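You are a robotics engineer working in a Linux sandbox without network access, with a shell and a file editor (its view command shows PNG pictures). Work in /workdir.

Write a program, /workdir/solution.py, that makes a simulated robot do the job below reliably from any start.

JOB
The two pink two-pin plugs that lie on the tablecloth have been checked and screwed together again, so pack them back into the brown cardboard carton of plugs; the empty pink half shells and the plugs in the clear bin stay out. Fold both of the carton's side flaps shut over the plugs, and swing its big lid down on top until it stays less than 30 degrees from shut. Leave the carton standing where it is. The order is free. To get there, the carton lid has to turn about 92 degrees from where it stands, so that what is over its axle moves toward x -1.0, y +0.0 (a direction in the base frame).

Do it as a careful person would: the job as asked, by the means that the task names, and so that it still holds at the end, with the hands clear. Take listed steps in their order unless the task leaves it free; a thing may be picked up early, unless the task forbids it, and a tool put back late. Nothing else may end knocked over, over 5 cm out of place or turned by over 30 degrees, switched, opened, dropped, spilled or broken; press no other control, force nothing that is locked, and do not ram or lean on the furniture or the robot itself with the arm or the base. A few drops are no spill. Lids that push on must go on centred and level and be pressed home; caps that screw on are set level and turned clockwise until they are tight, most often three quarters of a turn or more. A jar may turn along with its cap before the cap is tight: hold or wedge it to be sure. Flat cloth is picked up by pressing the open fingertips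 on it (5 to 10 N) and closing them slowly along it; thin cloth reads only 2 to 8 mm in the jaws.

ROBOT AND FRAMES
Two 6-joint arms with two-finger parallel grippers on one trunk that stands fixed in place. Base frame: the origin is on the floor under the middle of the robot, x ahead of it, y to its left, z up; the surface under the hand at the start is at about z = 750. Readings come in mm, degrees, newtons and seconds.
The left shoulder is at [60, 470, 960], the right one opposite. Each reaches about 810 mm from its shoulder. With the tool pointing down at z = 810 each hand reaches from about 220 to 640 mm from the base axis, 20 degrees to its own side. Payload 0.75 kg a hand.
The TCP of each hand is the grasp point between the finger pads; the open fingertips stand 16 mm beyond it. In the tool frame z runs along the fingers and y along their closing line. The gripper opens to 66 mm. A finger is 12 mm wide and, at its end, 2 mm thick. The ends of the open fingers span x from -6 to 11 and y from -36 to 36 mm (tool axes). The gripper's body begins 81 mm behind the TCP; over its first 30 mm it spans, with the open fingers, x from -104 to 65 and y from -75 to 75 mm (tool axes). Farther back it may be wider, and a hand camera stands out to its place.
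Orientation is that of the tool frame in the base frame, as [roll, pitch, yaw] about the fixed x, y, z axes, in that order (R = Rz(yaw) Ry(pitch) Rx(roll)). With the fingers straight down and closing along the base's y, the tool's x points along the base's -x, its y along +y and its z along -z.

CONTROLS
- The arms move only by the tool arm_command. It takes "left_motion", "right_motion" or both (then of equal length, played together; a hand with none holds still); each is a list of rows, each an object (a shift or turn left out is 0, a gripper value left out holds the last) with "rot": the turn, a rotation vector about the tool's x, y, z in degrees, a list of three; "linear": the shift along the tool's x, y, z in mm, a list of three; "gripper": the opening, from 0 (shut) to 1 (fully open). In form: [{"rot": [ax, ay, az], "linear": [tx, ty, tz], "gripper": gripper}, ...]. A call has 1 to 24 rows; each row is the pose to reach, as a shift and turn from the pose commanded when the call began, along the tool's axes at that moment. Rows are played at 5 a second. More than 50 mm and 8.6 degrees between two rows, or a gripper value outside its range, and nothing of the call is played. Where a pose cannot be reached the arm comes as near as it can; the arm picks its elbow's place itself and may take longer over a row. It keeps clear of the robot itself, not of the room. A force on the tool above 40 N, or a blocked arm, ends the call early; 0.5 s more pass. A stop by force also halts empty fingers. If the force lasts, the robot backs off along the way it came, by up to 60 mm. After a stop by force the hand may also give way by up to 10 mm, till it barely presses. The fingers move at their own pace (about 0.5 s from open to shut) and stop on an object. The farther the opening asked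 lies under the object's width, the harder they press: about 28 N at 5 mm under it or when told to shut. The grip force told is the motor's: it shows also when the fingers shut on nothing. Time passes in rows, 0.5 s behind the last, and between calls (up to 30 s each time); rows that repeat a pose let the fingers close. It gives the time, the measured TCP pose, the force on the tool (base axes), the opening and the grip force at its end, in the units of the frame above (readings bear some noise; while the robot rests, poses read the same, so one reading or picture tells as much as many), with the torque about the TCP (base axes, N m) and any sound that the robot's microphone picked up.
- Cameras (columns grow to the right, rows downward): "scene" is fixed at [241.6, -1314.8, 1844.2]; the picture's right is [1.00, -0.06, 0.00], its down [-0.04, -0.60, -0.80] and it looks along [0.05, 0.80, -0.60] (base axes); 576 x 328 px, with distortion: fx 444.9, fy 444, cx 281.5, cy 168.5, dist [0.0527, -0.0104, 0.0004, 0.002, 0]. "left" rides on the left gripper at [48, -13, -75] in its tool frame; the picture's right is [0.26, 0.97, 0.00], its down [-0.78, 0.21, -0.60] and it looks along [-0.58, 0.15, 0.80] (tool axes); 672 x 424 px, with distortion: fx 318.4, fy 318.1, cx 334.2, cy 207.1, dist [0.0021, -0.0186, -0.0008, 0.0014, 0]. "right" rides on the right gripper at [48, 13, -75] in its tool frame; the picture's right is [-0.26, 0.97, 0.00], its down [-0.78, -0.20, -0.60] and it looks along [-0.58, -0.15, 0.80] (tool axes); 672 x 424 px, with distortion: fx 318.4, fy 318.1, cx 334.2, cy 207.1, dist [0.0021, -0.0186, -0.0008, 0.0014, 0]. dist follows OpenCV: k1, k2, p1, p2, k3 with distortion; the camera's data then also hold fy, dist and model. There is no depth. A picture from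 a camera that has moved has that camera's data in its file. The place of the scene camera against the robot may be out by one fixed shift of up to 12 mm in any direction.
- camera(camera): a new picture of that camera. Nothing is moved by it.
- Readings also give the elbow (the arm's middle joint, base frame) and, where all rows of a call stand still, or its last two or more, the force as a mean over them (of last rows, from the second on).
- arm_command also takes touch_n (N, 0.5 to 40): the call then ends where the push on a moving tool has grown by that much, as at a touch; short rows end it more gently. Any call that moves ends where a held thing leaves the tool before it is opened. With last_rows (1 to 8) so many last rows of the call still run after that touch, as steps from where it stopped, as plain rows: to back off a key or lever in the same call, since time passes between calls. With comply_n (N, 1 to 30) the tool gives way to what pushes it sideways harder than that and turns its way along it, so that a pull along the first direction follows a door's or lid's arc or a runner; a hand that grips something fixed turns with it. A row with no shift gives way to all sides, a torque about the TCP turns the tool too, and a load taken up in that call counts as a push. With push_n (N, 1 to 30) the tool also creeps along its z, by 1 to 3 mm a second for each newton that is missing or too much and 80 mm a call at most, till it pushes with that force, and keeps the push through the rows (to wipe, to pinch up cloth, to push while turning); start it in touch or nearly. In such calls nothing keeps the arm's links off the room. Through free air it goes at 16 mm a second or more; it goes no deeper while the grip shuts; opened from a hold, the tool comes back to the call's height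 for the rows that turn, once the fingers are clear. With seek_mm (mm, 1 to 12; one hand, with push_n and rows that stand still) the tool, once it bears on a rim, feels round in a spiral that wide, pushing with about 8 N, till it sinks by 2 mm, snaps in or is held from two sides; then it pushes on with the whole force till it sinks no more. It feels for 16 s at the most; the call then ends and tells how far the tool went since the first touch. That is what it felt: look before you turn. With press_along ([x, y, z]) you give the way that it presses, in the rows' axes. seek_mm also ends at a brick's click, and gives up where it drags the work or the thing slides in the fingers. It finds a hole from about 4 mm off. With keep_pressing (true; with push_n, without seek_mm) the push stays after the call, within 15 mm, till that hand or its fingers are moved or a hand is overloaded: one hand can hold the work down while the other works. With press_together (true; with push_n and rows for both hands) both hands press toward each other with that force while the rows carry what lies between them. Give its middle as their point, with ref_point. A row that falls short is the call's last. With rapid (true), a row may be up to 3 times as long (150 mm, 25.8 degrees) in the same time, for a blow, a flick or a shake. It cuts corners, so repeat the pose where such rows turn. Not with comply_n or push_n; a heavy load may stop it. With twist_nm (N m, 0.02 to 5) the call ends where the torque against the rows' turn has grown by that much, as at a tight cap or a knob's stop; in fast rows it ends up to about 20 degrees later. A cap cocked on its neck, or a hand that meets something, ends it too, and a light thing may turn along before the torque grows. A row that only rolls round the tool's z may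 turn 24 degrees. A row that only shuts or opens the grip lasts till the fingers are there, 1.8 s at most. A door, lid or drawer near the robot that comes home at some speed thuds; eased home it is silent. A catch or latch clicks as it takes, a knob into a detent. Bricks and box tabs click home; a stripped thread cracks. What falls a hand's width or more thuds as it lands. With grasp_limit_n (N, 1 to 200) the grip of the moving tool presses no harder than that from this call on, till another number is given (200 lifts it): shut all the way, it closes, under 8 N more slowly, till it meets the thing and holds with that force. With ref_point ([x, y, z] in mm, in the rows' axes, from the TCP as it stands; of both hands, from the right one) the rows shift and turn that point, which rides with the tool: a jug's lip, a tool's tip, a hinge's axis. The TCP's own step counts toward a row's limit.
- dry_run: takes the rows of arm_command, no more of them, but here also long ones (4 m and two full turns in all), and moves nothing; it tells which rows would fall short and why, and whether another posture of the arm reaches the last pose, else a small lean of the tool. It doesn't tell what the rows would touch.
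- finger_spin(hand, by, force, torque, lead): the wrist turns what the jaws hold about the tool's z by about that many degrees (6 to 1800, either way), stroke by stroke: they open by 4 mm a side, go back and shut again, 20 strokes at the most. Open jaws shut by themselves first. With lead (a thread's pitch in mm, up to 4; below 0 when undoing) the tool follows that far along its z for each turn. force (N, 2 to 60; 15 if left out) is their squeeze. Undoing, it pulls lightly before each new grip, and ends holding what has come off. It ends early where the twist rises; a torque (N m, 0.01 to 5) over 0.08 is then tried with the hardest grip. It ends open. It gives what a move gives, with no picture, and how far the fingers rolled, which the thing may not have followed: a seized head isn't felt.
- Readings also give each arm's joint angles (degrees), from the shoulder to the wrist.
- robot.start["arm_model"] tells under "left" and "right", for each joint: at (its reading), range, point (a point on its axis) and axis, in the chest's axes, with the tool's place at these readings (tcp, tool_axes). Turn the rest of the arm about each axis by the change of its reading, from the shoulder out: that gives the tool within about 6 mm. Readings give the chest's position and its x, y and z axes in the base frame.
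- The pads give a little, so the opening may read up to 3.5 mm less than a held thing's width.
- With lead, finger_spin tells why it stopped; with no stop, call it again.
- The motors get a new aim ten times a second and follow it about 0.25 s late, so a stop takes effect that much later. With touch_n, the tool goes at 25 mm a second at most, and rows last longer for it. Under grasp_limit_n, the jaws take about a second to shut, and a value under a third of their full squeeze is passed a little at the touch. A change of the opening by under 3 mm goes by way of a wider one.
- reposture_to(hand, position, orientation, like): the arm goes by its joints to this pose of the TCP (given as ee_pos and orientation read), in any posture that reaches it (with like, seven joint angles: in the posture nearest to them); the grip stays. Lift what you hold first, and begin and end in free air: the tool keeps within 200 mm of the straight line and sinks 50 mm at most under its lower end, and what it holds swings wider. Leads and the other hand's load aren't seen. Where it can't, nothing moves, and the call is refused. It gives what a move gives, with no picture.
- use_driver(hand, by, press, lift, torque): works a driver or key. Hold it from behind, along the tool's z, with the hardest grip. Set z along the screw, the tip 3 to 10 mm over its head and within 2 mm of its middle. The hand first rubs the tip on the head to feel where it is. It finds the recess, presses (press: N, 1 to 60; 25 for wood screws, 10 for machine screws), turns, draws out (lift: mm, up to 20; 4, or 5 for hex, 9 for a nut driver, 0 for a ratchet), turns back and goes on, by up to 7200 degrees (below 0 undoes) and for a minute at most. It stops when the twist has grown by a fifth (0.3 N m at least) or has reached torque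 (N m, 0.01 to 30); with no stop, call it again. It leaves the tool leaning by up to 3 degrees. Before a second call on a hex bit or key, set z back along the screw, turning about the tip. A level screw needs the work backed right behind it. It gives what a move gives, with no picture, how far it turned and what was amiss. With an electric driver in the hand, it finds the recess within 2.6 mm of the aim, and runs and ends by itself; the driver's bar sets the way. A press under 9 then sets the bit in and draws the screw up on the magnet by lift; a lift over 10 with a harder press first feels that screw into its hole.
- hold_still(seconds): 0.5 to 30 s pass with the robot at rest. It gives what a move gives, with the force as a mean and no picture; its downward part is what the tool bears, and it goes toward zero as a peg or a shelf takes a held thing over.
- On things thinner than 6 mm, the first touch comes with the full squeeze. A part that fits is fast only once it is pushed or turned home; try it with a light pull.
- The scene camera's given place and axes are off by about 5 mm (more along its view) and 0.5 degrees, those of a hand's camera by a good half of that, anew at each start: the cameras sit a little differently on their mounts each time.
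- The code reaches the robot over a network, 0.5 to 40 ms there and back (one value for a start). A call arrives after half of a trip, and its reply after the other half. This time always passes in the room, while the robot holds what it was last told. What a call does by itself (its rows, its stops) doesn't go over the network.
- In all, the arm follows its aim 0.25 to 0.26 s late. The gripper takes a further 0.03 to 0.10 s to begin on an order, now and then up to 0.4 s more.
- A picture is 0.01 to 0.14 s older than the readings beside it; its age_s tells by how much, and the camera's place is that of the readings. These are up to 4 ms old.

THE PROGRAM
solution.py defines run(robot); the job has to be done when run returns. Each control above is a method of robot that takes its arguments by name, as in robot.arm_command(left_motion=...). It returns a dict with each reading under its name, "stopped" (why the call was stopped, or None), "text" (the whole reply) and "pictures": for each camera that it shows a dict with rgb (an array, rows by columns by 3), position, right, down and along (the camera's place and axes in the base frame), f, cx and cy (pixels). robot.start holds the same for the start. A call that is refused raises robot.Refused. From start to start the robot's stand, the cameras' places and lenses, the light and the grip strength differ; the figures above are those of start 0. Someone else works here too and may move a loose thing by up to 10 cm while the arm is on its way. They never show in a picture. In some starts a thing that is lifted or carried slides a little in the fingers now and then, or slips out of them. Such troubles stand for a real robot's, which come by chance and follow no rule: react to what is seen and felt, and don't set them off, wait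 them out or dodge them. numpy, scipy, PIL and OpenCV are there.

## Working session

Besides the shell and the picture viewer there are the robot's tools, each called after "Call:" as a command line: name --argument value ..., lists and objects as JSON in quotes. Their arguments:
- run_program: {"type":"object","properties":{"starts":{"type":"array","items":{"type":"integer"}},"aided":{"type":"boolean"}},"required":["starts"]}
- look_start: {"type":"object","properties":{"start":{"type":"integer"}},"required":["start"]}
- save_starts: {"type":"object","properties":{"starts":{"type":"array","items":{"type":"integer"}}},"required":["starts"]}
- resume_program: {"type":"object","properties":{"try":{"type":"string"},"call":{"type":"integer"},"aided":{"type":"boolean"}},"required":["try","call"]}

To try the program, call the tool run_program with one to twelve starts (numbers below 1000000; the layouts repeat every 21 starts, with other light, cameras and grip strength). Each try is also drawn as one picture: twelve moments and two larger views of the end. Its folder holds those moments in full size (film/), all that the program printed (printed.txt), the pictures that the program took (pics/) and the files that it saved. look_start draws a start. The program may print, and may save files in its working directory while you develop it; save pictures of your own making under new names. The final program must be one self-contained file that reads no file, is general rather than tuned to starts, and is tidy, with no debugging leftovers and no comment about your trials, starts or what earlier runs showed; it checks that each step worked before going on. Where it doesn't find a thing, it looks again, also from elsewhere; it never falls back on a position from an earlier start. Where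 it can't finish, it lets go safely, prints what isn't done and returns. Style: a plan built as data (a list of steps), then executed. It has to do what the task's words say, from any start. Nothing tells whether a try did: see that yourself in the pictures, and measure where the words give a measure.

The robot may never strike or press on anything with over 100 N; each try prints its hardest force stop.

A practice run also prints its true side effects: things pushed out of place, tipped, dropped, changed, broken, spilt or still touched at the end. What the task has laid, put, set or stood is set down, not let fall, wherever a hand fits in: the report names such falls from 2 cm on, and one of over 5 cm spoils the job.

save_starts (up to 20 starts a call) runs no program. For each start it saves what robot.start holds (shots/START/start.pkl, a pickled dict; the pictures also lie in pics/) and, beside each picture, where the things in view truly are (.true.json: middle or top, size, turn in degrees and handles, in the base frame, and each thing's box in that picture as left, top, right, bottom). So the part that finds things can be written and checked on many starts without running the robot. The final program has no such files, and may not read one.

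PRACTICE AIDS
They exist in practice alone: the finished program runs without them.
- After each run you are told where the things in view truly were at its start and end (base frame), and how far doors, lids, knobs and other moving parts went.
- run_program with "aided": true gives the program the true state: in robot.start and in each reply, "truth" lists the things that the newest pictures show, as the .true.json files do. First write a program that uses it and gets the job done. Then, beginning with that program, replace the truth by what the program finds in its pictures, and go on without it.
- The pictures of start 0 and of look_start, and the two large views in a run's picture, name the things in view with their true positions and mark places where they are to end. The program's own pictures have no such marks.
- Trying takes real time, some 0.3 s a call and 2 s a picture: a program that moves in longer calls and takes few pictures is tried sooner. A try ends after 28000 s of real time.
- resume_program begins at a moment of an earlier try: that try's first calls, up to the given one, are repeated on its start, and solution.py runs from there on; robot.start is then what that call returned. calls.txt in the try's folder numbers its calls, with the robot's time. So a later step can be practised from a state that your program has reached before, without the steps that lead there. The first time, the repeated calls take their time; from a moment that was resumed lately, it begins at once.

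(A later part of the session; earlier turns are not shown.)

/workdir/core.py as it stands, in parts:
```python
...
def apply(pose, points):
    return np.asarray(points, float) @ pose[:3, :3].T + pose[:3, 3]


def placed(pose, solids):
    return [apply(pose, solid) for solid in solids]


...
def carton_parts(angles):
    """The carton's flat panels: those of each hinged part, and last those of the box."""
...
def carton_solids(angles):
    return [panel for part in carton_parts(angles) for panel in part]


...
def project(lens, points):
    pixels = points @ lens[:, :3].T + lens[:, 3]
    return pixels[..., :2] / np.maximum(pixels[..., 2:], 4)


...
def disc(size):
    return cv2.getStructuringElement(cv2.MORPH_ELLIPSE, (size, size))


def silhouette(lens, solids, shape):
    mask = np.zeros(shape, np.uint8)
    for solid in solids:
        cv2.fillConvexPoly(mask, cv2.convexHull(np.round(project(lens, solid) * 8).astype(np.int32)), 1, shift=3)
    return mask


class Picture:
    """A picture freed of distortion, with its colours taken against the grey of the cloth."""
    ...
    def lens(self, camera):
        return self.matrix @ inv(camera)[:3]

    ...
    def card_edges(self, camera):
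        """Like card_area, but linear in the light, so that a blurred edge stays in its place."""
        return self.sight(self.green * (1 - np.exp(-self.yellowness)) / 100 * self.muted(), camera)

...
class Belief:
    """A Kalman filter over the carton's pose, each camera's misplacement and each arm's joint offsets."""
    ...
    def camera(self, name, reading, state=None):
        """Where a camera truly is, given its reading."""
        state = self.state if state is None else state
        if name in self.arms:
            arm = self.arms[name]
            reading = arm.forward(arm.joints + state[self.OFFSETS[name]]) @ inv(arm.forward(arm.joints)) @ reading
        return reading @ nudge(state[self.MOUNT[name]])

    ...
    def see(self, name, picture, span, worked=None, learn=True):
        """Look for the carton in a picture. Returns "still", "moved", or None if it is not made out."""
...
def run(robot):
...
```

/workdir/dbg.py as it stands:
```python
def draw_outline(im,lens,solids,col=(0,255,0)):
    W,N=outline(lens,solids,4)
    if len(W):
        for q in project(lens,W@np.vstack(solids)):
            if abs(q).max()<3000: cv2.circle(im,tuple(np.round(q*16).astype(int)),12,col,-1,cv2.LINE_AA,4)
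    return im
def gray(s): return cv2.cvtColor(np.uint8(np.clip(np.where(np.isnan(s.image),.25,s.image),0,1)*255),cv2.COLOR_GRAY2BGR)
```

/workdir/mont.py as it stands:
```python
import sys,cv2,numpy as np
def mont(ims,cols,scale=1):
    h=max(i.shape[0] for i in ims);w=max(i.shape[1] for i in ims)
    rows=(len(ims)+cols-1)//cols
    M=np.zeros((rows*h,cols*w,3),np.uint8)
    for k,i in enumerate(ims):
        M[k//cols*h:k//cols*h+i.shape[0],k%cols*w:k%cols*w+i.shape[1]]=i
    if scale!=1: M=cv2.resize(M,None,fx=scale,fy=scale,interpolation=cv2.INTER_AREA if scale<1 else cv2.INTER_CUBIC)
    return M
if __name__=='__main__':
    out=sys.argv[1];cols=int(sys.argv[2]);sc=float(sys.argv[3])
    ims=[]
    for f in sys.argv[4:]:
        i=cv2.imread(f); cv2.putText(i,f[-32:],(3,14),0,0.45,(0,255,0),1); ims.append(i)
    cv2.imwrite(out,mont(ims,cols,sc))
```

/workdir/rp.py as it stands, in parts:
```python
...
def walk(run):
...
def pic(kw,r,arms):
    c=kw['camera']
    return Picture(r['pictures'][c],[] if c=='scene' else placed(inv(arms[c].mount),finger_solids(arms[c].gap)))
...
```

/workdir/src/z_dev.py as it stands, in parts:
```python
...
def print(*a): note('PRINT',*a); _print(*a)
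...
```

```bash
cd /workdir; sed -n 1,30p runs/015_start50/notes.txt | cut -c1-220; for r in runs/01[0-5]_*; do echo -n "$r "; awk '/== pack the first/{exit} /truth/{print}' $r/notes.txt | grep -o "{[^}]*}" | sort -u | tr '\n' ' ' | cut -c1-300; echo; done
```

```text
== find the carton
      truth {'narrow': 103.2, 'wide f': 105.4, 'lid': 106.6, 'lock t': 165.1}[[510.0, 50.0, 843.0]][([350.0, -172.0, 762.0], 0.0, 0)]
#1 see scene still q0.76 n121 [0.5 0.5] C [448.6  44.8 749.8  -0.7] ang [105.  104.9 107. ] off  
      truth {'narrow': 103.2, 'wide f': 105.4, 'lid': 106.6, 'lock t': 165.1}[[510.0, 50.0, 843.0]][([350.0, -172.0, 762.0], 0.0, 0), ([450.0, -172.0, 762.0], 0.0, 0)]
#2 t3 travel right tip [ 297.3 -136.3 1056.6] err [ 0.6 -0.3 -0.4] q [53 78 77  3 79 -7] F [9.7, 14.7, 6.9]
#3 t6 travel left tip [ 299.3  227.6 1059. ] err [0.7 0.9 0.8] q [-42  91  90  -6  79  18] F [9.7, -11.3, 7.5]
== gauge the left arm
#4 see left still q0.99 n232 [0.9 0.3] C [452.5  43.4 749.6  -0.8] ang [104.8 104.9 107. ] off [-0.2  0.2 -0.1  0.6 -0.1  2.5] {'worked': None}
      truth {'narrow': 103.2, 'wide f': 105.4, 'lid': 106.6, 'lock t': 165.1}[[510.0, 50.0, 843.0]][([350.0, -172.0, 762.0], 0.0, 0)]
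#5 t9 travel left tip [356.7 113.1 988.1] err [-0.2 -2.   0.6] q [-48  60  65  -4  82  -6] F [-11.6, 15.1, -7.0]
#6 see left still q0.94 n248 [1.5 0.3] C [450.6  46.2 749.3  -0.5] ang [105.  106.9 107.2] off [-0.7  0.2 -0.1  0.8  0.1  1.6] {'worked': None}
      truth {'narrow': 103.2, 'wide f': 105.4, 'lid': 106.6, 'lock t': 165.1}[[510.0, 50.0, 843.0]][]
#7 t12 travel left tip [494.4 224.4 900.4] err [-0.5  0.2 -3.3] q [-15  43  61 -36  82 100] F [-20.5, 4.5, -1.1]
      truth {'narrow': 103.2, 'wide f': 105.4, 'lid': 106.6, 'lock t': 165.1}[[510.0, 50.0, 843.0]][([350.0, -172.0, 762.0], 0.0, 0)]
#8 see left still q0.87 n282 [6.7 3.6] C [455.   47.4 749.2  -0.8] ang [103.9 104.  105.7] off [-0.6 -0.2 -0.2  1.1 -0.3  2. ] {'worked': None}
      truth {'narrow': 103.2, 'wide f': 105.4, 'lid': 106.6, 'lock t': 165.1}[[510.0, 50.0, 843.0]][([350.0, -172.0, 762.0], 0.0, 0), ([450.0, -172.0, 762.0], 0.0, 0)]
      truth {'narrow': 103.2, 'wide f': 105.4, 'lid': 106.6, 'lock t': 165.1}[[510.0, 50.0, 843.0]][([350.0, -172.0, 762.0], 0.0, 0)]
#10 t18 travel left tip [397.3 107.2 949.8] err [-1.2 -0.1 -2.4] q [-60  56  72  34  71  40] F [10.0, -17.9, 1.4]
#11 see left still q0.96 n401 [2.3 1.1] C [453.4  45.7 748.9  -0.6] ang [104.1  90.7 107.5] off [-0.8  0.  -0.1  1.  -0.3  1.7] {'worked': None}
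      truth {'narrow': 103.2, 'wide f': 105.4, 'lid': 106.6, 'lock t': 165.1}[[510.0, 50.0, 843.0]][]
#12 t23 travel left tip [326.1   3.9 893.5] err [-0.2 -1.2  1. ] q [ -71   47   68   34   63 -104] F [-3.6, 14.2, 0.6]
      truth {'narrow': 103.2, 'wide f': 105.4, 'lid': 106.6, 'lock t': 165.1}[[510.0, 50.0, 843.0]][([350.0, -172.0, 762.0], 0.0, 0)]
#13 see left still q0.84 n248 [2.9 1.6] C [452.5  46.7 748.5  -0.6] ang [104.1  90.1 106. ] off [-0.7  0.  -0.1  1.  -0.3  1.7] {'worked': None}
#14 t26 travel left tip [414.7  85.9 963. ] err [ 2.6  1.3 -2.7] q [-33  49  59 -37  79 -39] F [2.0, -1.3, -6.2]
#15 see left still q0.85 n181 [17.8  9.9] C [452.3  45.4 749.7  -0.5] ang [102.7  85.2 106.4] off [-0.7 -0.1 -0.3  1.  -0.1  1.7] {'worked': None}
== gauge the right arm
      truth {'narrow': 103.2, 'wide f': 105.4, 'lid': 106.6, 'lock t': 165.1}[[510.0, 50.0, 843.0]][([350.0, -172.0, 762.0], 0.0, 0), ([450.0, -172.0, 762.0], 0.0, 0)]
#16 t30 travel left tip [ 300.7  228.5 1061.7] err [-1.5  1.3  3.6] q [-41  91  90  -7  79  17] F [11.7, -8.1, 5.3]
#17 see right still q0.87 n193 [2.6 1.3] C [452.8  45.6 749.3  -0.5] ang [102.7  86.  107. ] off [ 0.6  0.4 -0.3  0.2 -1.2 -3.3] {'worked': None}
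      truth {'narrow': 103.2, 'wide f': 105.4, 'lid': 106.6, 'lock t': 165.1}[[510.0, 50.0, 843.0]][]
runs/010_start21 {'narrow': 103.2, 'wide f': 105.4, 'lid': 106.6, 'lock t': 165.1} 

runs/010_start22 {'narrow': 103.2, 'wide f': 105.4, 'lid': 106.6, 'lock t': 165.1} 

runs/010_start23 {'narrow': 103.2, 'wide f': 105.4, 'lid': 106.6, 'lock t': 165.1} 

runs/011_start24 {'narrow': 103.2, 'wide f': 105.4, 'lid': 106.6, 'lock t': 165.1} {'narrow': 103.2, 'wide f': 105.4, 'lid': 106.6} 

runs/011_start25 {'narrow': 103.2, 'wide f': 105.4, 'lid': 106.6, 'lock t': 165.1} 

runs/011_start26 {'narrow': 103.2, 'wide f': 105.4, 'lid': 106.6, 'lock t': 165.1} {'narrow': 103.2, 'wide f': 105.4, 'lid': 106.6} 

runs/011_start27 {'narrow': 103.2, 'wide f': 105.4, 'lid': 106.6, 'lock t': 165.1} 

runs/011_start28 {'narrow': 103.2, 'wide f': 105.4, 'lid': 106.6, 'lock t': 165.1} 

runs/011_start29 {'narrow': 103.2, 'wide f': 105.4, 'lid': 106.6, 'lock t': 165.1} {'narrow': 103.2, 'wide f': 105.4, 'lid': 106.6} 

runs/011_start30 {'narrow': 103.2, 'wide f': 105.4, 'lid': 106.6, 'lock t': 165.1} 

runs/011_start31 {'narrow': 103.2, 'wide f': 105.4, 'lid': 106.6, 'lock t': 165.1} 

runs/012_start250118 
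runs/012_start381902 
runs/012_start512777 
runs/012_start648230 
runs/012_start70413 
runs/012_start903551 
runs/013_start32 {'narrow': 103.2, 'wide f': 105.4, 'lid': 106.6, 'lock t': 165.1} {'narrow': 103.2, 'wide f': 105.4, 'lid': 106.6} 

runs/013_start33 {'narrow': 103.2, 'wide f': 105.4, 'lid': 106.6, 'lock t': 165.1, 'red wi': -0.0, 'termin': 720.0} {'narrow': 103.2, 'wide f': 105.4, 'lid': 106.6, 'lock t': 165.1, 'red wi': -0.0} {'narrow': 103.2, 'wide f': 105.4, 'lid': 106.6, 'lock t': 165.1} 

runs/013_start34 {'narrow': 103.2, 'wide f': 105.4, 'lid': 106.6, 'lock t': 165.1} 

runs/013_start35 {'narrow': 103.2, 'wide f': 105.4, 'lid': 106.6, 'lock t': 165.1} 

runs/013_start36 {'narrow': 103.2, 'wide f': 105.4, 'lid': 106.6, 'lock t': 165.1} 

runs/013_start37 {'narrow': 103.2, 'wide f': 105.4, 'lid': 106.6, 'lock t': 165.1} 

runs/014_start38 {'narrow': 103.2, 'wide f': 105.4, 'lid': 106.6, 'lock t': 165.1} {'narrow': 103.2, 'wide f': 105.4, 'lid': 106.6} 

runs/014_start39 {'narrow': 103.2, 'wide f': 105.4, 'lid': 106.6, 'lock t': 165.1} 

runs/014_start40 {'narrow': 103.2, 'wide f': 105.4, 'lid': 106.6, 'lock t': 165.1} 

runs/014_start41 {'narrow': 103.2, 'wide f': 105.4, 'lid': 106.6, 'lock t': 165.1} 

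runs/014_start43 {'narrow': 103.2, 'wide f': 105.4, 'lid': 106.6, 'lock t': 165.1} 

runs/014_start44 {'narrow': 103.2, 'wide f': 105.4, 'lid': 106.6, 'lock t': 165.1} {'narrow': 103.2, 'wide f': 105.4, 'lid': 106.6} 

runs/015_start45 {'narrow': 103.2, 'wide f': 105.4, 'lid': 106.6, 'lock t': 165.1, 'red wi': -0.0, 'termin': 720.0} {'narrow': 103.2, 'wide f': 105.4, 'lid': 106.6, 'lock t': 165.1, 'red wi': -0.0} {'narrow': 103.2, 'wide f': 105.4, 'lid': 106.6, 'lock t': 165.1} 

runs/015_start46 {'narrow': 103.2, 'wide f': 105.4, 'lid': 106.6, 'lock t': 165.1} 

runs/015_start47 {'narrow': 103.2, 'wide f': 105.4, 'lid': 106.6, 'lock t': 165.1} 

runs/015_start48 {'narrow': 103.2, 'wide f': 105.4, 'lid': 106.6, 'lock t': 165.1, 'red wi': -0.0} {'narrow': 103.2, 'wide f': 105.4, 'lid': 106.6, 'lock t': 165.1} 

runs/015_start49 {'narrow': 103.2, 'wide f': 105.4, 'lid': 106.6, 'lock t': 165.1} 

runs/015_start50 {'narrow': 103.2, 'wide f': 105.4, 'lid': 106.6, 'lock t': 165.1} 
```

```bash
cd /workdir; cat rp.py; cat t13.py; cat viz.py | head -40
```

```text
"""replay helpers"""
import pickle,sys,glob
from mont import mont
exec(open('core.py').read()+open('dbg.py').read())
np.set_printoptions(precision=1,suppress=True,linewidth=200)
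def Y0(s):
    s%=21
    return -50 if s in(0,3,6,9,12) else 0 if s in(1,4,7,10,13,15) else 50
def walk(run):
    log=pickle.load(open(run+'/log.pkl','rb'));st=log[0][2]
    arms={h:Arm(st,h) for h in('left','right')};B=Belief(arms,(400,0))
    for i,(name,kw,r) in enumerate(log):
        if isinstance(r,str): continue
        if name!='camera':
            for a in arms.values(): a.read(r)
        if 'state' in kw: B.state=kw['state']
        if 'angles' in kw: B.angles=kw['angles']
        yield i,name,kw,r,arms,B
def pic(kw,r,arms):
    c=kw['camera']
    return Picture(r['pictures'][c],[] if c=='scene' else placed(inv(arms[c].mount),finger_solids(arms[c].gap)))
def yaw(T): return round(float(np.degrees(np.arctan2(T[1,0],T[0,0]))))
from rp import *
ims=[]
for run in sys.argv[1:]:
  n=0
  for i,name,kw,r,arms,B in walk(run):
    if 'last' in kw and kw['camera']=='left' and (i<5 or i>40) and n<4:
        n+=1
        p=pic(kw,r,arms);cam=B.camera('left',p.reading);u=project(p.lens(cam),apply(B.carton,(0,0,70))).astype(int)
        im=r['pictures']['left']['rgb'][:,:,::-1]
        c=cv2.resize(im[u[1]-80:u[1]+70,u[0]-90:u[0]+90],None,fx=2,fy=2,interpolation=cv2.INTER_CUBIC)
        cv2.putText(c,f'{run[-6:]} #{i}',(3,14),0,0.5,(0,255,0),1);ims.append(c)
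cv2.imwrite('v/a.png',mont(ims,4))
import numpy as np,cv2,pickle,json
from scipy.spatial.transform import Rotation as Rot
from mont import mont
np.set_printoptions(precision=1,suppress=True,linewidth=200)
def camR(c): 
    R=np.array([c['right'],c['down'],c['along']],float).T
    u,_,vt=np.linalg.svd(R); return u@vt
def proj(c,P,R=None,t=None):
    R=camR(c) if R is None else R; t=np.array(c['position']) if t is None else t
    q=(np.atleast_2d(P)-t)@R; x=q[:,0]/q[:,2]; y=q[:,1]/q[:,2]
    k1,k2,p1,p2,k3=c['dist']; r2=x*x+y*y; s=1+k1*r2+k2*r2*r2+k3*r2**3
    return np.c_[c['f']*(x*s+2*p1*x*y+p2*(r2+2*x*x))+c['cx'],c['fy']*(y*s+p1*(r2+2*y*y)+2*p2*x*y)+c['cy']]
def carton_lines(y0,an=103.2,aw=105.4,al=106.6):
    L=[];x0,x1,h=398,510,92.5
    for z in(750,842): L.append([(x0,-h,z),(x1,-h,z),(x1,h,z),(x0,h,z),(x0,-h,z)])
    for x in(x0,x1):
        for y in(-h,h): L.append([(x,y,750),(x,y,842)])
    for s,a,l in((-1,an,43),(1,aw,54)):
        a=np.radians(a);y=s*(91.5-l*np.cos(a));z=842+l*np.sin(a)
        L.append([(401,s*91.5,842),(401,y,z),(507,y,z),(507,s*91.5,842)])
    a=np.radians(al);x=510-110*np.cos(a);z=843+110*np.sin(a)
    L.append([(510,-h,843),(x,-h,z),(x,h,z),(510,h,843)])
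    return [np.array(l,float)+[0,y0,0] for l in L]
def draw(c,lines,R=None,t=None,col=(0,255,0),im=None,s=1):
    if im is None:
        im=c['rgb'][:,:,::-1].copy()
        if s!=1: im=cv2.resize(im,None,fx=s,fy=s,interpolation=cv2.INTER_CUBIC)
    for l in lines:
        l=np.concatenate([np.linspace(a,b,8) for a,b in zip(l[:-1],l[1:])])
        u=(proj(c,l,R,t)+.5)*s-.5
        if np.abs(u).max()<5000: cv2.polylines(im,[np.round(u*16).astype(np.int32)],False,col,1,cv2.LINE_AA,4)
    return im
```

```bash
cd /workdir; cat dbg.py; cat > t17.py <<'E'
from rp import *
ims=[]
for i,name,kw,r,arms,B in walk(sys.argv[1]):
    if name=='camera' and i in map(int,sys.argv[2:]):
        c=kw['camera'];p=pic(kw,r,arms);cam=B.camera(c,p.reading);lens=p.lens(cam)
        im=r['pictures'][c]['rgb'][:,:,::-1].copy()
        for s in placed(B.carton,carton_solids(B.angles)):
            cv2.polylines(im,[np.round(project(lens,s)*16).astype(np.int32)],True,(0,255,0),1,cv2.LINE_AA,4)
        e=np.nan_to_num(p.card_edges(cam).image);e=cv2.cvtColor(np.clip(e*500,0,255).astype(np.uint8),cv2.COLOR_GRAY2BGR)
        ims+=[im,e]
cv2.imwrite('v/a.png',mont(ims,2))
E
python3 t17.py runs/015_start50 11 15
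```

```text
def draw_outline(im,lens,solids,col=(0,255,0)):
    W,N=outline(lens,solids,4)
    if len(W):
        for q in project(lens,W@np.vstack(solids)):
            if abs(q).max()<3000: cv2.circle(im,tuple(np.round(q*16).astype(int)),12,col,-1,cv2.LINE_AA,4)
    return im
def gray(s): return cv2.cvtColor(np.uint8(np.clip(np.where(np.isnan(s.image),.25,s.image),0,1)*255),cv2.COLOR_GRAY2BGR)
```

View /workdir/v/a.png

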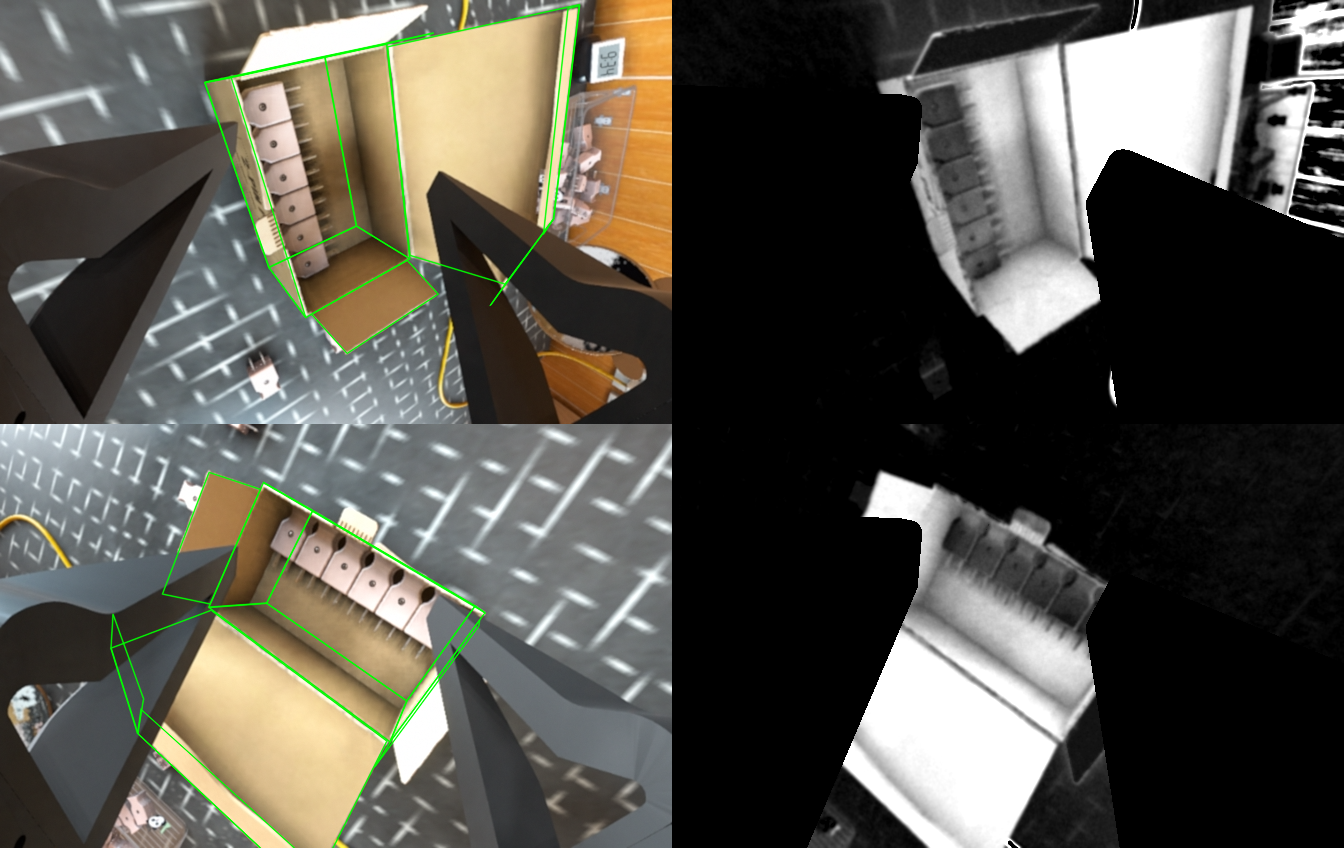

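```bash
cd /workdir; nproc; cat > t18.py <<'E'
import os;os.environ['OMP_NUM_THREADS']='1';os.environ['OPENBLAS_NUM_THREADS']='1'
from rp import *
from multiprocessing import Pool
cv2.setNumThreads(1)
_init=Picture.__init__
MODE=[0]
def init(self,data,hiding=()):
    _init(self,data,hiding)
    height,width=data['rgb'].shape[:2]
    source,_=cv2.initUndistortRectifyMap(self.matrix,np.array(data['dist'],float),None,self.matrix,(width,height),cv2.CV_32FC2)
    rgb=cv2.remap(data['rgb'],source,None,cv2.INTER_LINEAR,borderMode=cv2.BORDER_REPLICATE)
    self.glare=cv2.dilate(cv2.morphologyEx((rgb.min(2)>225).astype(np.uint8),cv2.MORPH_OPEN,disc(7)),disc(5))>0
Picture.__init__=init
_ce,_ca=Picture.card_edges,Picture.card_area
def ce(self,cam):
    s=_ce(self,cam)
    if MODE[0]==1: s.image[self.glare]=np.nan
    if MODE[0]==2: s.image[self.glare]=np.maximum(s.image[self.glare],0.5)
    return s
def ca(self,cam):
    s=_ca(self,cam)
    if MODE[0]: s.image[self.glare]=np.nan
    return s
Picture.card_edges=ce;Picture.card_area=ca
K={}
_fo=fit_outline
def fo(*a): K['f']=_fo(*a);return K['f']
import rp;rp.fit_outline=fo
def one(run):
    out=[]
    for mode in (0,1,2):
        MODE[0]=mode
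        B2=None;res=[];gl=[];ang=[]
        for i,name,kw,r,arms,B in walk(run):
            if B2 is None: B2=Belief(arms,(400,0))
            if 'found' in kw: break
            if name=='camera' and 'result' in kw:
                p=pic(kw,r,arms);x=B2.see(kw['camera'],p,400 if i==1 else 130)
                res.append(K['f'].share if x=='still' else -1);ang.append(B2.angles.copy())
                m=silhouette(p.lens(B2.camera(kw['camera'],p.reading)),placed(B2.carton,carton_solids([103,105,106])),p.hidden.shape)>0
                gl.append((p.glare&m).sum()/m.sum())
        res=np.array(res);ang=np.array(ang)
        out.append(f'| bad{(res<0).sum()} q{res[res>0].mean():.2f} dev{abs(ang-[103.2,105.4,106.6]).max(0).round()} C{B2.state[:3].round()}')
    return f'{run[5:]:16} glare {max(gl):.2f} '+' '.join(out)
if __name__=='__main__':
    with Pool(int(os.cpu_count())) as P:
        for l in P.imap(one,sorted(glob.glob('runs/01[0-5]_*'))): print(l,flush=True)
E
timeout 570 python3 t18.py
```

```text
2
010_start21      glare 0.00 | bad0 q0.91 dev[4. 5. 4.] C[455. -55. 749.] | bad0 q0.91 dev[4. 5. 4.] C[455. -55. 749.] | bad0 q0.91 dev[4. 5. 4.] C[455. -55. 749.]
010_start22      glare 0.03 | bad0 q0.91 dev[4. 4. 4.] C[454.   1. 747.] | bad0 q0.91 dev[4. 4. 4.] C[454.   1. 747.] | bad0 q0.90 dev[4. 4. 4.] C[454.   1. 747.]
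010_start23      glare 0.00 | bad0 q0.92 dev[6. 5. 5.] C[465.  47. 748.] | bad0 q0.92 dev[6. 5. 5.] C[465.  47. 748.] | bad0 q0.92 dev[6. 5. 5.] C[465.  47. 748.]
011_start24      glare 0.00 | bad0 q0.90 dev[3. 4. 4.] C[455. -45. 748.] | bad0 q0.90 dev[3. 4. 4.] C[455. -46. 748.] | bad0 q0.90 dev[3. 4. 4.] C[455. -46. 748.]
011_start25      glare 0.07 | bad0 q0.92 dev[6. 5. 5.] C[459.   3. 751.] | bad0 q0.92 dev[6. 5. 4.] C[459.   3. 751.] | bad0 q0.91 dev[6. 5. 5.] C[459.   3. 751.]
011_start26      glare 0.00 | bad0 q0.91 dev[7. 5. 3.] C[454.  47. 750.] | bad0 q0.91 dev[7. 5. 3.] C[454.  47. 750.] | bad0 q0.91 dev[7. 5. 3.] C[454.  47. 750.]
011_start27      glare 0.00 | bad0 q0.92 dev[6. 5. 3.] C[457. -49. 748.] | bad0 q0.92 dev[6. 5. 3.] C[457. -49. 748.] | bad0 q0.92 dev[6. 5. 3.] C[457. -49. 748.]
011_start28      glare 0.00 | bad0 q0.91 dev[5. 5. 6.] C[455.   2. 748.] | bad0 q0.91 dev[5. 5. 3.] C[455.   2. 748.] | bad0 q0.90 dev[5. 5. 6.] C[455.   2. 748.]
011_start29      glare 0.00 | bad0 q0.92 dev[6. 5. 4.] C[460.  52. 750.] | bad0 q0.91 dev[6. 5. 4.] C[460.  52. 750.] | bad0 q0.91 dev[6. 5. 4.] C[460.  52. 750.]
011_start30      glare 0.00 | bad0 q0.92 dev[4. 6. 4.] C[460. -52. 747.] | bad0 q0.92 dev[4. 6. 4.] C[460. -52. 747.] | bad0 q0.92 dev[4. 6. 4.] C[460. -52. 747.]
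011_start31      glare 0.00 | bad0 q0.91 dev[4. 5. 5.] C[456.   1. 750.] | bad0 q0.91 dev[4. 5. 5.] C[456.   1. 750.] | bad0 q0.91 dev[4. 5. 5.] C[456.   1. 750.]
012_start250118  glare 0.00 | bad0 q0.89 dev[4. 4. 4.] C[462.  52. 749.] | bad0 q0.89 dev[4. 4. 4.] C[462.  52. 749.] | bad0 q0.89 dev[4. 4. 4.] C[462.  52. 749.]
012_start381902  glare 0.08 | bad0 q0.90 dev[4. 5. 3.] C[457.  48. 748.] | bad0 q0.90 dev[4. 4. 3.] C[457.  48. 748.] | bad0 q0.90 dev[4. 6. 3.] C[457.  48. 748.]
012_start512777  glare 0.00 | bad0 q0.91 dev[6. 6. 3.] C[456.  45. 750.] | bad0 q0.90 dev[6. 6. 3.] C[456.  45. 750.] | bad0 q0.90 dev[6. 6. 3.] C[456.  45. 750.]
012_start648230  glare 0.00 | bad0 q0.93 dev[6. 6. 4.] C[461.  47. 748.] | bad0 q0.93 dev[7. 6. 3.] C[461.  47. 747.] | bad0 q0.92 dev[6. 6. 3.] C[461.  47. 748.]
012_start70413   glare 0.00 | bad0 q0.91 dev[6. 5. 4.] C[455. -56. 750.] | bad0 q0.91 dev[6. 5. 4.] C[455. -56. 750.] | bad0 q0.91 dev[5. 5. 4.] C[455. -56. 750.]
012_start903551  glare 0.00 | bad0 q0.90 dev[4. 5. 4.] C[459.  47. 749.] | bad0 q0.90 dev[4. 5. 4.] C[459.  47. 749.] | bad0 q0.90 dev[4. 5. 4.] C[459.  47. 749.]
013_start32      glare 0.02 | bad0 q0.92 dev[5. 4. 4.] C[455.  48. 749.] | bad0 q0.91 dev[5. 3. 3.] C[455.  48. 749.] | bad0 q0.91 dev[4. 4. 3.] C[455.  48. 749.]
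013_start33      glare 0.00 | bad0 q0.91 dev[7. 5. 4.] C[449. -50. 750.] | bad0 q0.91 dev[7. 5. 4.] C[449. -50. 750.] | bad0 q0.90 dev[7. 5. 4.] C[449. -50. 750.]
013_start34      glare 0.00 | bad0 q0.91 dev[7. 5. 4.] C[455.  -8. 749.] | bad0 q0.91 dev[7. 5. 4.] C[455.  -8. 749.] | bad0 q0.91 dev[7. 5. 4.] C[455.  -8. 749.]
013_start35      glare 0.00 | bad0 q0.91 dev[4. 5. 4.] C[456.  45. 749.] | bad0 q0.90 dev[4. 5. 4.] C[457.  45. 749.] | bad0 q0.90 dev[4. 5. 4.] C[457.  45. 749.]
013_start36      glare 0.00 | bad0 q0.92 dev[4. 5. 3.] C[458.   0. 746.] | bad0 q0.91 dev[4. 5. 3.] C[458.  -0. 747.] | bad0 q0.91 dev[4. 5. 3.] C[458.  -0. 747.]
013_start37      glare 0.00 | bad0 q0.92 dev[4. 5. 4.] C[454.  52. 748.] | bad0 q0.92 dev[4. 4. 4.] C[454.  52. 748.] | bad0 q0.91 dev[4. 5. 4.] C[454.  52. 748.]
014_start38      glare 0.05 | bad0 q0.92 dev[4. 4. 5.] C[458.  46. 749.] | bad0 q0.91 dev[4. 4. 5.] C[458.  46. 749.] | bad0 q0.91 dev[4. 4. 5.] C[458.  46. 749.]
014_start39      glare 0.01 | bad0 q0.89 dev[ 6. 15.  3.] C[457.  49. 748.] | bad0 q0.89 dev[ 6. 15.  3.] C[457.  49. 748.] | bad1 q0.87 dev[6. 3. 3.] C[458.  48. 748.]
014_start40      glare 0.00 | bad0 q0.91 dev[7. 6. 5.] C[456.  46. 749.] | bad0 q0.90 dev[7. 6. 5.] C[456.  46. 749.] | bad0 q0.90 dev[7. 6. 5.] C[456.  46. 749.]
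014_start41      glare 0.01 | bad0 q0.92 dev[5. 5. 4.] C[457.  45. 749.] | bad0 q0.92 dev[5. 5. 4.] C[457.  45. 749.] | bad0 q0.92 dev[5. 5. 4.] C[457.  45. 749.]
014_start43      glare 0.00 | bad0 q0.91 dev[4. 3. 4.] C[454.   1. 747.] | bad0 q0.91 dev[4. 3. 4.] C[454.   1. 747.] | bad0 q0.91 dev[4. 3. 4.] C[454.   1. 747.]
014_start44      glare 0.00 | bad0 q0.92 dev[5. 4. 5.] C[464.  47. 747.] | bad0 q0.92 dev[5. 4. 4.] C[464.  47. 747.] | bad0 q0.91 dev[5. 4. 4.] C[464.  47. 747.]
015_start45      glare 0.00 | bad0 q0.91 dev[7. 6. 5.] C[451. -49. 751.] | bad0 q0.91 dev[7. 6. 5.] C[451. -49. 751.] | bad0 q0.90 dev[7. 6. 5.] C[451. -49. 751.]
015_start46      glare 0.05 | bad0 q0.92 dev[3. 5. 3.] C[461.   4. 748.] | bad0 q0.91 dev[3. 4. 3.] C[461.   4. 749.] | bad0 q0.91 dev[3. 5. 3.] C[460.   4. 749.]
015_start47      glare 0.00 | bad0 q0.91 dev[7. 5. 4.] C[456.  46. 750.] | bad0 q0.91 dev[7. 5. 4.] C[456.  46. 750.] | bad0 q0.91 dev[7. 5. 4.] C[456.  46. 750.]
015_start48      glare 0.00 | bad0 q0.92 dev[6. 4. 5.] C[460. -53. 748.] | bad0 q0.91 dev[6. 4. 5.] C[460. -53. 748.] | bad0 q0.91 dev[6. 4. 4.] C[460. -53. 748.]
015_start49      glare 0.00 | bad0 q0.92 dev[3. 3. 3.] C[458.   3. 747.] | bad0 q0.92 dev[3. 3. 3.] C[458.   3. 747.] | bad0 q0.92 dev[3. 3. 3.] C[458.   3. 747.]
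015_start50      glare 0.10 | bad1 q0.87 dev[ 4. 20.  4.] C[460.  51. 748.] | bad1 q0.88 dev[3. 2. 4.] C[459.  50. 749.] | bad1 q0.87 dev[2. 6. 8.] C[459.  52. 748.]
```

```bash
cd /workdir; grep " see " runs/014_start39/notes.txt | cut -c1-130; python3 t17.py runs/014_start39 11 15
```

```text
#1 see scene still q0.80 n146 [2.6 2.6] C [453.3  43.8 749.9   0.4] ang [104.1 104.6 105.6] off  
#4 see left still q1.00 n240 [0.6 0.3] C [453.   49.1 750.    0.4] ang [104.2 104.8 106.5] off [-0.2 -0.  -0.   1.  -0.3  0.4] {'w
#6 see left still q0.96 n248 [0.2 0.1] C [452.6  50.3 749.9   0.5] ang [103.7 107.1 106.4] off [-0.3 -0.  -0.   1.1 -0.3  0.1] {'w
#8 see left still q0.84 n275 [7.3 1.7] C [457.9  50.7 749.2  -0.1] ang [102.6 105.1 105.4] off [-0.3 -0.1 -0.   1.5 -0.6  0.5] {'w
#12 see left still q0.88 n367 [3.9 2.6] C [456.8  49.7 748.8   0.1] ang [103.9  90.4 105.3] off [-0.4  0.1  0.   1.4 -0.6  0.2] {'
#14 see left still q0.84 n245 [4.  3.2] C [456.   50.3 748.2   0.1] ang [103.9  95.  106.9] off [-0.3  0.1  0.1  1.4 -0.6  0.2] {'
#16 see left still q0.80 n167 [9.2 4.9] C [456.2  49.5 749.3   0.2] ang [103.9  96.4 106.7] off [-0.3  0.1  0.   1.4 -0.6  0.3] {'
#19 see right still q0.99 n245 [2.3 0.5] C [454.9  47.7 748.9  -0. ] ang [103.8 101.2 107. ] off [ 0.5 -0.  -0.3 -0.5 -1.4  0.3] {
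#21 see right still q0.98 n263 [2.  1.6] C [454.1  46.7 748.5  -0.1] ang [ 99.3 105.2 106.2] off [ 0.8 -0.2 -0.4 -0.8 -1.2  0.9] {
#23 see right still q0.87 n298 [11.7  2.2] C [453.6  46.1 747.9  -0.2] ang [ 96.7 104.  109.5] off [ 0.3 -0.5 -0.1 -0.9 -1.7  0.6]
#26 see right still q0.95 n336 [3.6 0.6] C [453.9  47.  748.3  -0.2] ang [101.8 108.3 109.9] off [ 0.5 -0.5  0.2 -0.9 -2.1  0.7] {
#29 see right still q0.87 n230 [16.2 10.3] C [456.8  49.3 748.1   0.2] ang [101.3 110.2 107.8] off [ 0.6 -0.5  0.2 -1.  -2.4  0.3]
#31 see right still q0.85 n224 [6.2 5.5] C [456.8  48.9 747.8   0.2] ang [101.9 106.1 107.7] off [ 0.5 -0.5  0.2 -0.9 -2.4  0.2] {
#44 see left still q0.92 n217 [1.  0.5] C [456.8  48.9 747.8   0.2] ang [101.9 106.1 107.7] off [-0.3 -0.1 -0.1  1.4 -0.6  0.2] {'
#51 see left still q0.98 n232 [1.1 0.8] C [456.8  48.9 747.8   0.2] ang [101.9 106.1 107.7] off [-0.3 -0.1 -0.1  1.4 -0.6  0.2] {'
#86 see left still q0.89 n209 [0.6 0.2] C [456.8  48.9 747.8   0.2] ang [101.9 106.1 107.7] off [-0.3 -0.1 -0.1  1.4 -0.6  0.2] {'
#94 see left still q0.99 n233 [0.9 0.6] C [456.8  48.9 747.8   0.2] ang [101.9 106.1 107.7] off [-0.3 -0.1 -0.1  1.4 -0.6  0.2] {'
#97 see left still q0.99 n233 [0.8 0.5] C [456.8  48.9 747.8   0.2] ang [101.9 106.1 107.7] off [-0.3 -0.1 -0.1  1.4 -0.6  0.2] {'
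#104 see right still q0.98 n237 [0.7 0.2] C [456.8  48.9 747.7   0.2] ang [  0.  104.5 107.6] off [ 0.5 -0.6  0.2 -0.9 -2.4  0.2] 
#107 see right still q0.98 n237 [0.7 0.3] C [456.8  48.9 747.7   0.2] ang [  0.  104.5 107.6] off [ 0.5 -0.6  0.2 -0.9 -2.4  0.2] 
#114 see left still q0.99 n237 [1.2 0.2] C [456.8  48.9 747.8   0.2] ang [  0.    0.  106.6] off [-0.3 -0.1 -0.1  1.4 -0.6  0.2] {
#117 see right still q0.98 n236 [1.5 1. ] C [456.8  48.9 747.8   0.2] ang [  0.    0.  106.6] off [ 0.5 -0.5  0.2 -0.9 -2.4  0.2] 
#124 see left still q1.00 n193 [2.  1.5] C [456.6  49.  747.9   0.3] ang [ 0.   0.  16.9] off [-0.3 -0.1 -0.1  1.4 -0.6  0.2] {'woTraceback (most recent call last):
  File "/workdir/t17.py", line 11, in <module>
    cv2.imwrite('v/a.png',mont(ims,2))
                          ~~~~^^^^^^^
  File "/workdir/mont.py", line 3, in mont
    h=max(i.shape[0] for i in ims);w=max(i.shape[1] for i in ims)
ValueError: max() iterable argument is empty
```

View /workdir/v/a.png

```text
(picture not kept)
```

```bash
cd /workdir; python3 t17.py runs/014_start39 12; python3 - <<'E'
from rp import *
for run,n,pts in (('runs/014_start39',12,None),('runs/015_start50',11,None)):
  for i,name,kw,r,arms,B in walk(run):
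    if i==n:
        p=pic(kw,r,arms);cam=B.camera('left',p.reading)
        u=project(p.lens(cam),apply(B.carton,carton_parts([103,105.4,106])[1][0].mean(0))).astype(int)
        print(u,r['pictures']['left']['rgb'][u[1]-3:u[1]+4,u[0]-3:u[0]+4].mean((0,1)),p.yellowness[u[1],u[0]],p.card_edges(cam).image[u[1],u[0]])
E
```

```text
[329  36] [254.7 254.7 217.4] 0.058422744 0.14923465
[334  41] [254.6 254.7 254.7] 0.013750663 0.03580996
```

View /workdir/v/a.png

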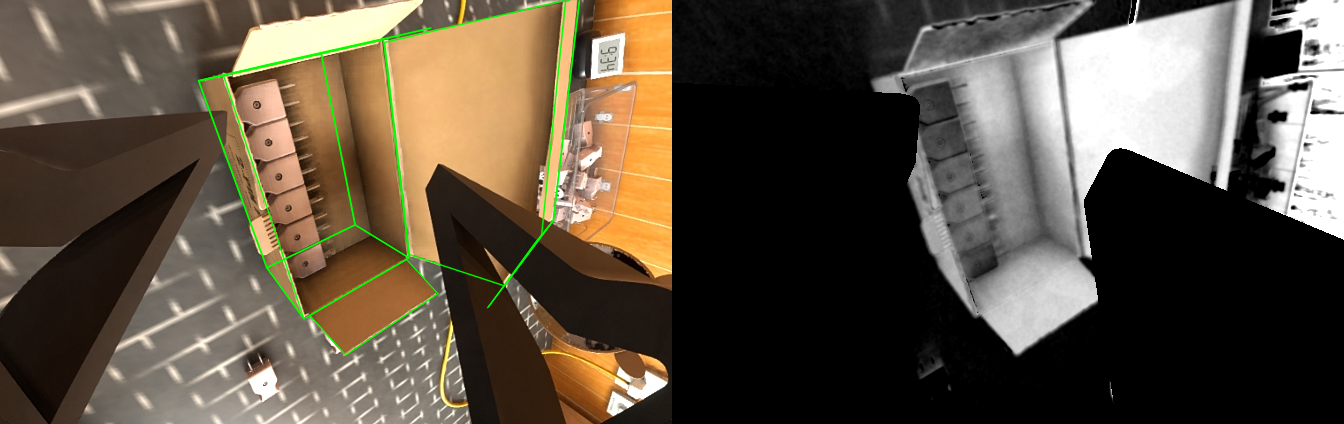

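```bash
cd /workdir; cat > t18.py <<'E'
import os;os.environ['OMP_NUM_THREADS']='1';os.environ['OPENBLAS_NUM_THREADS']='1'
from rp import *
from multiprocessing import Pool
cv2.setNumThreads(1)
MODE=[0]
def glare(self): return cv2.morphologyEx((self.green>252).astype(np.uint8),cv2.MORPH_OPEN,disc(7))
_ce,_ca=Picture.card_edges,Picture.card_area
def ce(self,cam):
    s=_ce(self,cam);g=glare(self)
    if MODE[0]==1: s.image[cv2.dilate(g,disc(5))>0]=np.nan
    if MODE[0]==2: s.image[g>0]=np.maximum(s.image[g>0],0.5)
    return s
def ca(self,cam):
    s=_ca(self,cam);g=glare(self)
    if MODE[0]==1: s.image[cv2.dilate(g,disc(5))>0]=np.nan
    if MODE[0]==2: s.image[g>0]=np.maximum(s.image[g>0],1)
    return s
Picture.card_edges=ce;Picture.card_area=ca
K={}
_fo=fit_outline
def fo(*a): K['f']=_fo(*a);return K['f']
import rp;rp.fit_outline=fo
def one(run):
    out=[]
    for mode in (0,1,2):
        MODE[0]=mode
        B2=None;res=[];gl=[];ang=[]
        for i,name,kw,r,arms,B in walk(run):
            if B2 is None: B2=Belief(arms,(400,0))
            if 'found' in kw: break
            if name=='camera' and 'result' in kw:
                p=pic(kw,r,arms);x=B2.see(kw['camera'],p,400 if i==1 else 130)
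                res.append(K['f'].share if x=='still' else -1);ang.append(B2.angles.copy())
                m=silhouette(p.lens(B2.camera(kw['camera'],p.reading)),placed(B2.carton,carton_solids([103,105,106])),p.hidden.shape)>0
                gl.append(((glare(p)>0)&m).sum()/m.sum())
        res=np.array(res);ang=np.array(ang)
        out.append(f'| bad{(res<0).sum()} q{res[res>0].mean():.2f} dev{abs(ang-[103.2,105.4,106.6]).max(0).round()} C{B2.state[:3].round()}')
        if max(gl)<0.02: break
    return f'{run[5:]:16} glare {max(gl):.2f} '+' '.join(out) if max(gl)>=0.02 else ''
if __name__=='__main__':
    with Pool(int(os.cpu_count())) as P:
        for l in P.imap(one,sorted(glob.glob('runs/01[0-5]_*'))):
            if l: print(l,flush=True)
E
timeout 570 python3 t18.py
```

```text
010_start22      glare 0.10 | bad0 q0.91 dev[4. 4. 4.] C[454.   1. 747.] | bad0 q0.89 dev[4. 1. 8.] C[454.   1. 748.] | bad0 q0.91 dev[4. 5. 4.] C[454.   1. 748.]
011_start24      glare 0.05 | bad0 q0.90 dev[3. 4. 4.] C[455. -45. 748.] | bad0 q0.90 dev[3. 4. 3.] C[455. -46. 748.] | bad0 q0.90 dev[3. 4. 3.] C[455. -45. 748.]
011_start25      glare 0.06 | bad0 q0.92 dev[6. 5. 5.] C[459.   3. 751.] | bad0 q0.92 dev[6. 5. 4.] C[459.   3. 751.] | bad0 q0.92 dev[6. 5. 4.] C[459.   3. 751.]
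011_start28      glare 0.04 | bad0 q0.91 dev[5. 5. 6.] C[455.   2. 748.] | bad0 q0.91 dev[5. 5. 3.] C[455.   2. 749.] | bad0 q0.91 dev[5. 5. 4.] C[455.   2. 748.]
012_start381902  glare 0.31 | bad0 q0.90 dev[4. 5. 3.] C[457.  48. 748.] | bad0 q0.89 dev[4. 4. 3.] C[457.  48. 748.] | bad0 q0.91 dev[4. 5. 3.] C[457.  48. 748.]
013_start32      glare 0.32 | bad0 q0.92 dev[5. 4. 4.] C[455.  48. 749.] | bad0 q0.89 dev[5. 3. 4.] C[454.  47. 749.] | bad0 q0.92 dev[5. 4. 4.] C[455.  48. 749.]
013_start35      glare 0.05 | bad0 q0.91 dev[4. 5. 4.] C[456.  45. 749.] | bad0 q0.90 dev[4. 5. 4.] C[456.  46. 749.] | bad0 q0.90 dev[4. 5. 4.] C[456.  46. 749.]
013_start36      glare 0.02 | bad0 q0.92 dev[4. 5. 3.] C[458.   0. 746.] | bad0 q0.91 dev[4. 5. 3.] C[458.  -0. 747.] | bad0 q0.91 dev[4. 5. 3.] C[458.  -0. 747.]
014_start38      glare 0.35 | bad0 q0.92 dev[4. 4. 5.] C[458.  46. 749.] | bad0 q0.91 dev[4. 4. 4.] C[458.  45. 749.] | bad0 q0.92 dev[4. 4. 5.] C[458.  46. 749.]
014_start39      glare 0.06 | bad0 q0.89 dev[ 6. 15.  3.] C[457.  49. 748.] | bad0 q0.89 dev[5. 4. 3.] C[457.  49. 748.] | bad1 q0.89 dev[7. 3. 3.] C[457.  48. 748.]
014_start41      glare 0.07 | bad0 q0.92 dev[5. 5. 4.] C[457.  45. 749.] | bad0 q0.91 dev[5. 4. 4.] C[457.  46. 749.] | bad0 q0.92 dev[5. 5. 4.] C[457.  45. 749.]
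014_start44      glare 0.06 | bad0 q0.92 dev[5. 4. 5.] C[464.  47. 747.] | bad1 q0.92 dev[5. 3. 4.] C[462.  46. 748.] | bad0 q0.92 dev[5. 4. 5.] C[464.  47. 747.]
015_start46      glare 0.22 | bad0 q0.92 dev[3. 5. 3.] C[461.   4. 748.] | bad0 q0.89 dev[3. 3. 8.] C[462.   5. 749.] | bad0 q0.92 dev[3. 4. 3.] C[461.   4. 749.]
015_start49      glare 0.07 | bad0 q0.92 dev[3. 3. 3.] C[458.   3. 747.] | bad0 q0.92 dev[4. 3. 3.] C[457.   2. 747.] | bad0 q0.92 dev[4. 3. 3.] C[458.   3. 747.]
015_start50      glare 0.10 | bad1 q0.87 dev[ 4. 20.  4.] C[460.  51. 748.] | bad1 q0.88 dev[3. 3. 4.] C[459.  51. 749.] | bad2 q0.87 dev[3. 2. 6.] C[461.  50. 749.]
```

```bash
cd /workdir; sed -i "s#/{kw\['angles'\]\[w\]:.0f}#/{kw.get('angles',[-1]*3)[w]:.0f}#" t19.py; timeout 575 python3 t19.py
```

```text
010_start21      ['0/-1', '0/-1', '15/-1'] []
010_start22      ['0/-1', '0/-1', '17/-1'] []
010_start23      ['0/-1', '0/-1', '17/-1'] []
011_start24      ['0/-1', '0/-1', '15/-1'] []
011_start25      ['0/-1', '0/-1', '17/-1'] []
011_start26      ['0/-1', '0/-1', '17/-1'] []
011_start27      ['0/-1', '0/-1', '15/-1'] []
011_start28      ['0/-1', '0/-1', '17/-1'] []
011_start29      ['0/-1', '0/-1', '17/-1'] []
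011_start30      ['0/-1', '0/-1', '15/-1'] []
011_start31      ['0/-1', '0/-1', '17/-1'] []
012_start250118  ['0/-1', '0/-1', '17/-1'] []
012_start381902  ['0/-1', '0/-1', '17/-1'] []
012_start512777  ['0/-1', '0/-1', '17/-1'] []
012_start648230  ['0/-1', '0/-1', '17/-1'] []
012_start70413   ['0/-1', '0/-1', '15/-1'] []
012_start903551  ['0/-1', '0/-1', '17/-1'] []
013_start32      ['0/0', '0/0', '17/17'] []
013_start33      ['0/0', '0/0', '15/15'] []
013_start34      ['0/0', '0/0', '15/15'] []
013_start35      ['0/0', '0/0', '16/16'] []
013_start36      ['0/0', '0/0', '17/17'] []
013_start37      ['0/0', '0/0', '17/17'] []
014_start38      ['0/0', '0/0', '17/17'] []
014_start39      ['0/0', '0/0', '17/17'] ['#26 right None(was still) q0.60']
014_start40      ['0/0', '0/0', '17/17'] []
014_start41      ['0/0', '0/0', '17/17'] []
014_start43      ['0/0', '0/0', '17/17'] []
014_start44      ['0/0', '0/0', '17/17'] []
015_start45      ['0/0', '0/0', '16/16'] []
015_start46      ['0/0', '0/0', '17/17'] []
015_start47      ['0/0', '0/0', '17/17'] []
015_start48      ['0/0', '0/0', '15/15'] []
015_start49      ['0/0', '0/0', '17/17'] []
015_start50      ['0/0', '0/0', '17/17'] ['#27 right moved(was None) q0.71', '#29 right moved(was still) q0.91']
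```

```bash
cd /workdir; python3 t17.py runs/015_start50 24 27; cp v/a.png v/b.png; python3 t17.py runs/014_start39 26; python3 -c "
import cv2,numpy as np
cv2.imwrite('v/a.png',np.vstack([cv2.imread('v/b.png'),cv2.imread('v/a.png')]))"
```

```text
(no output)
```

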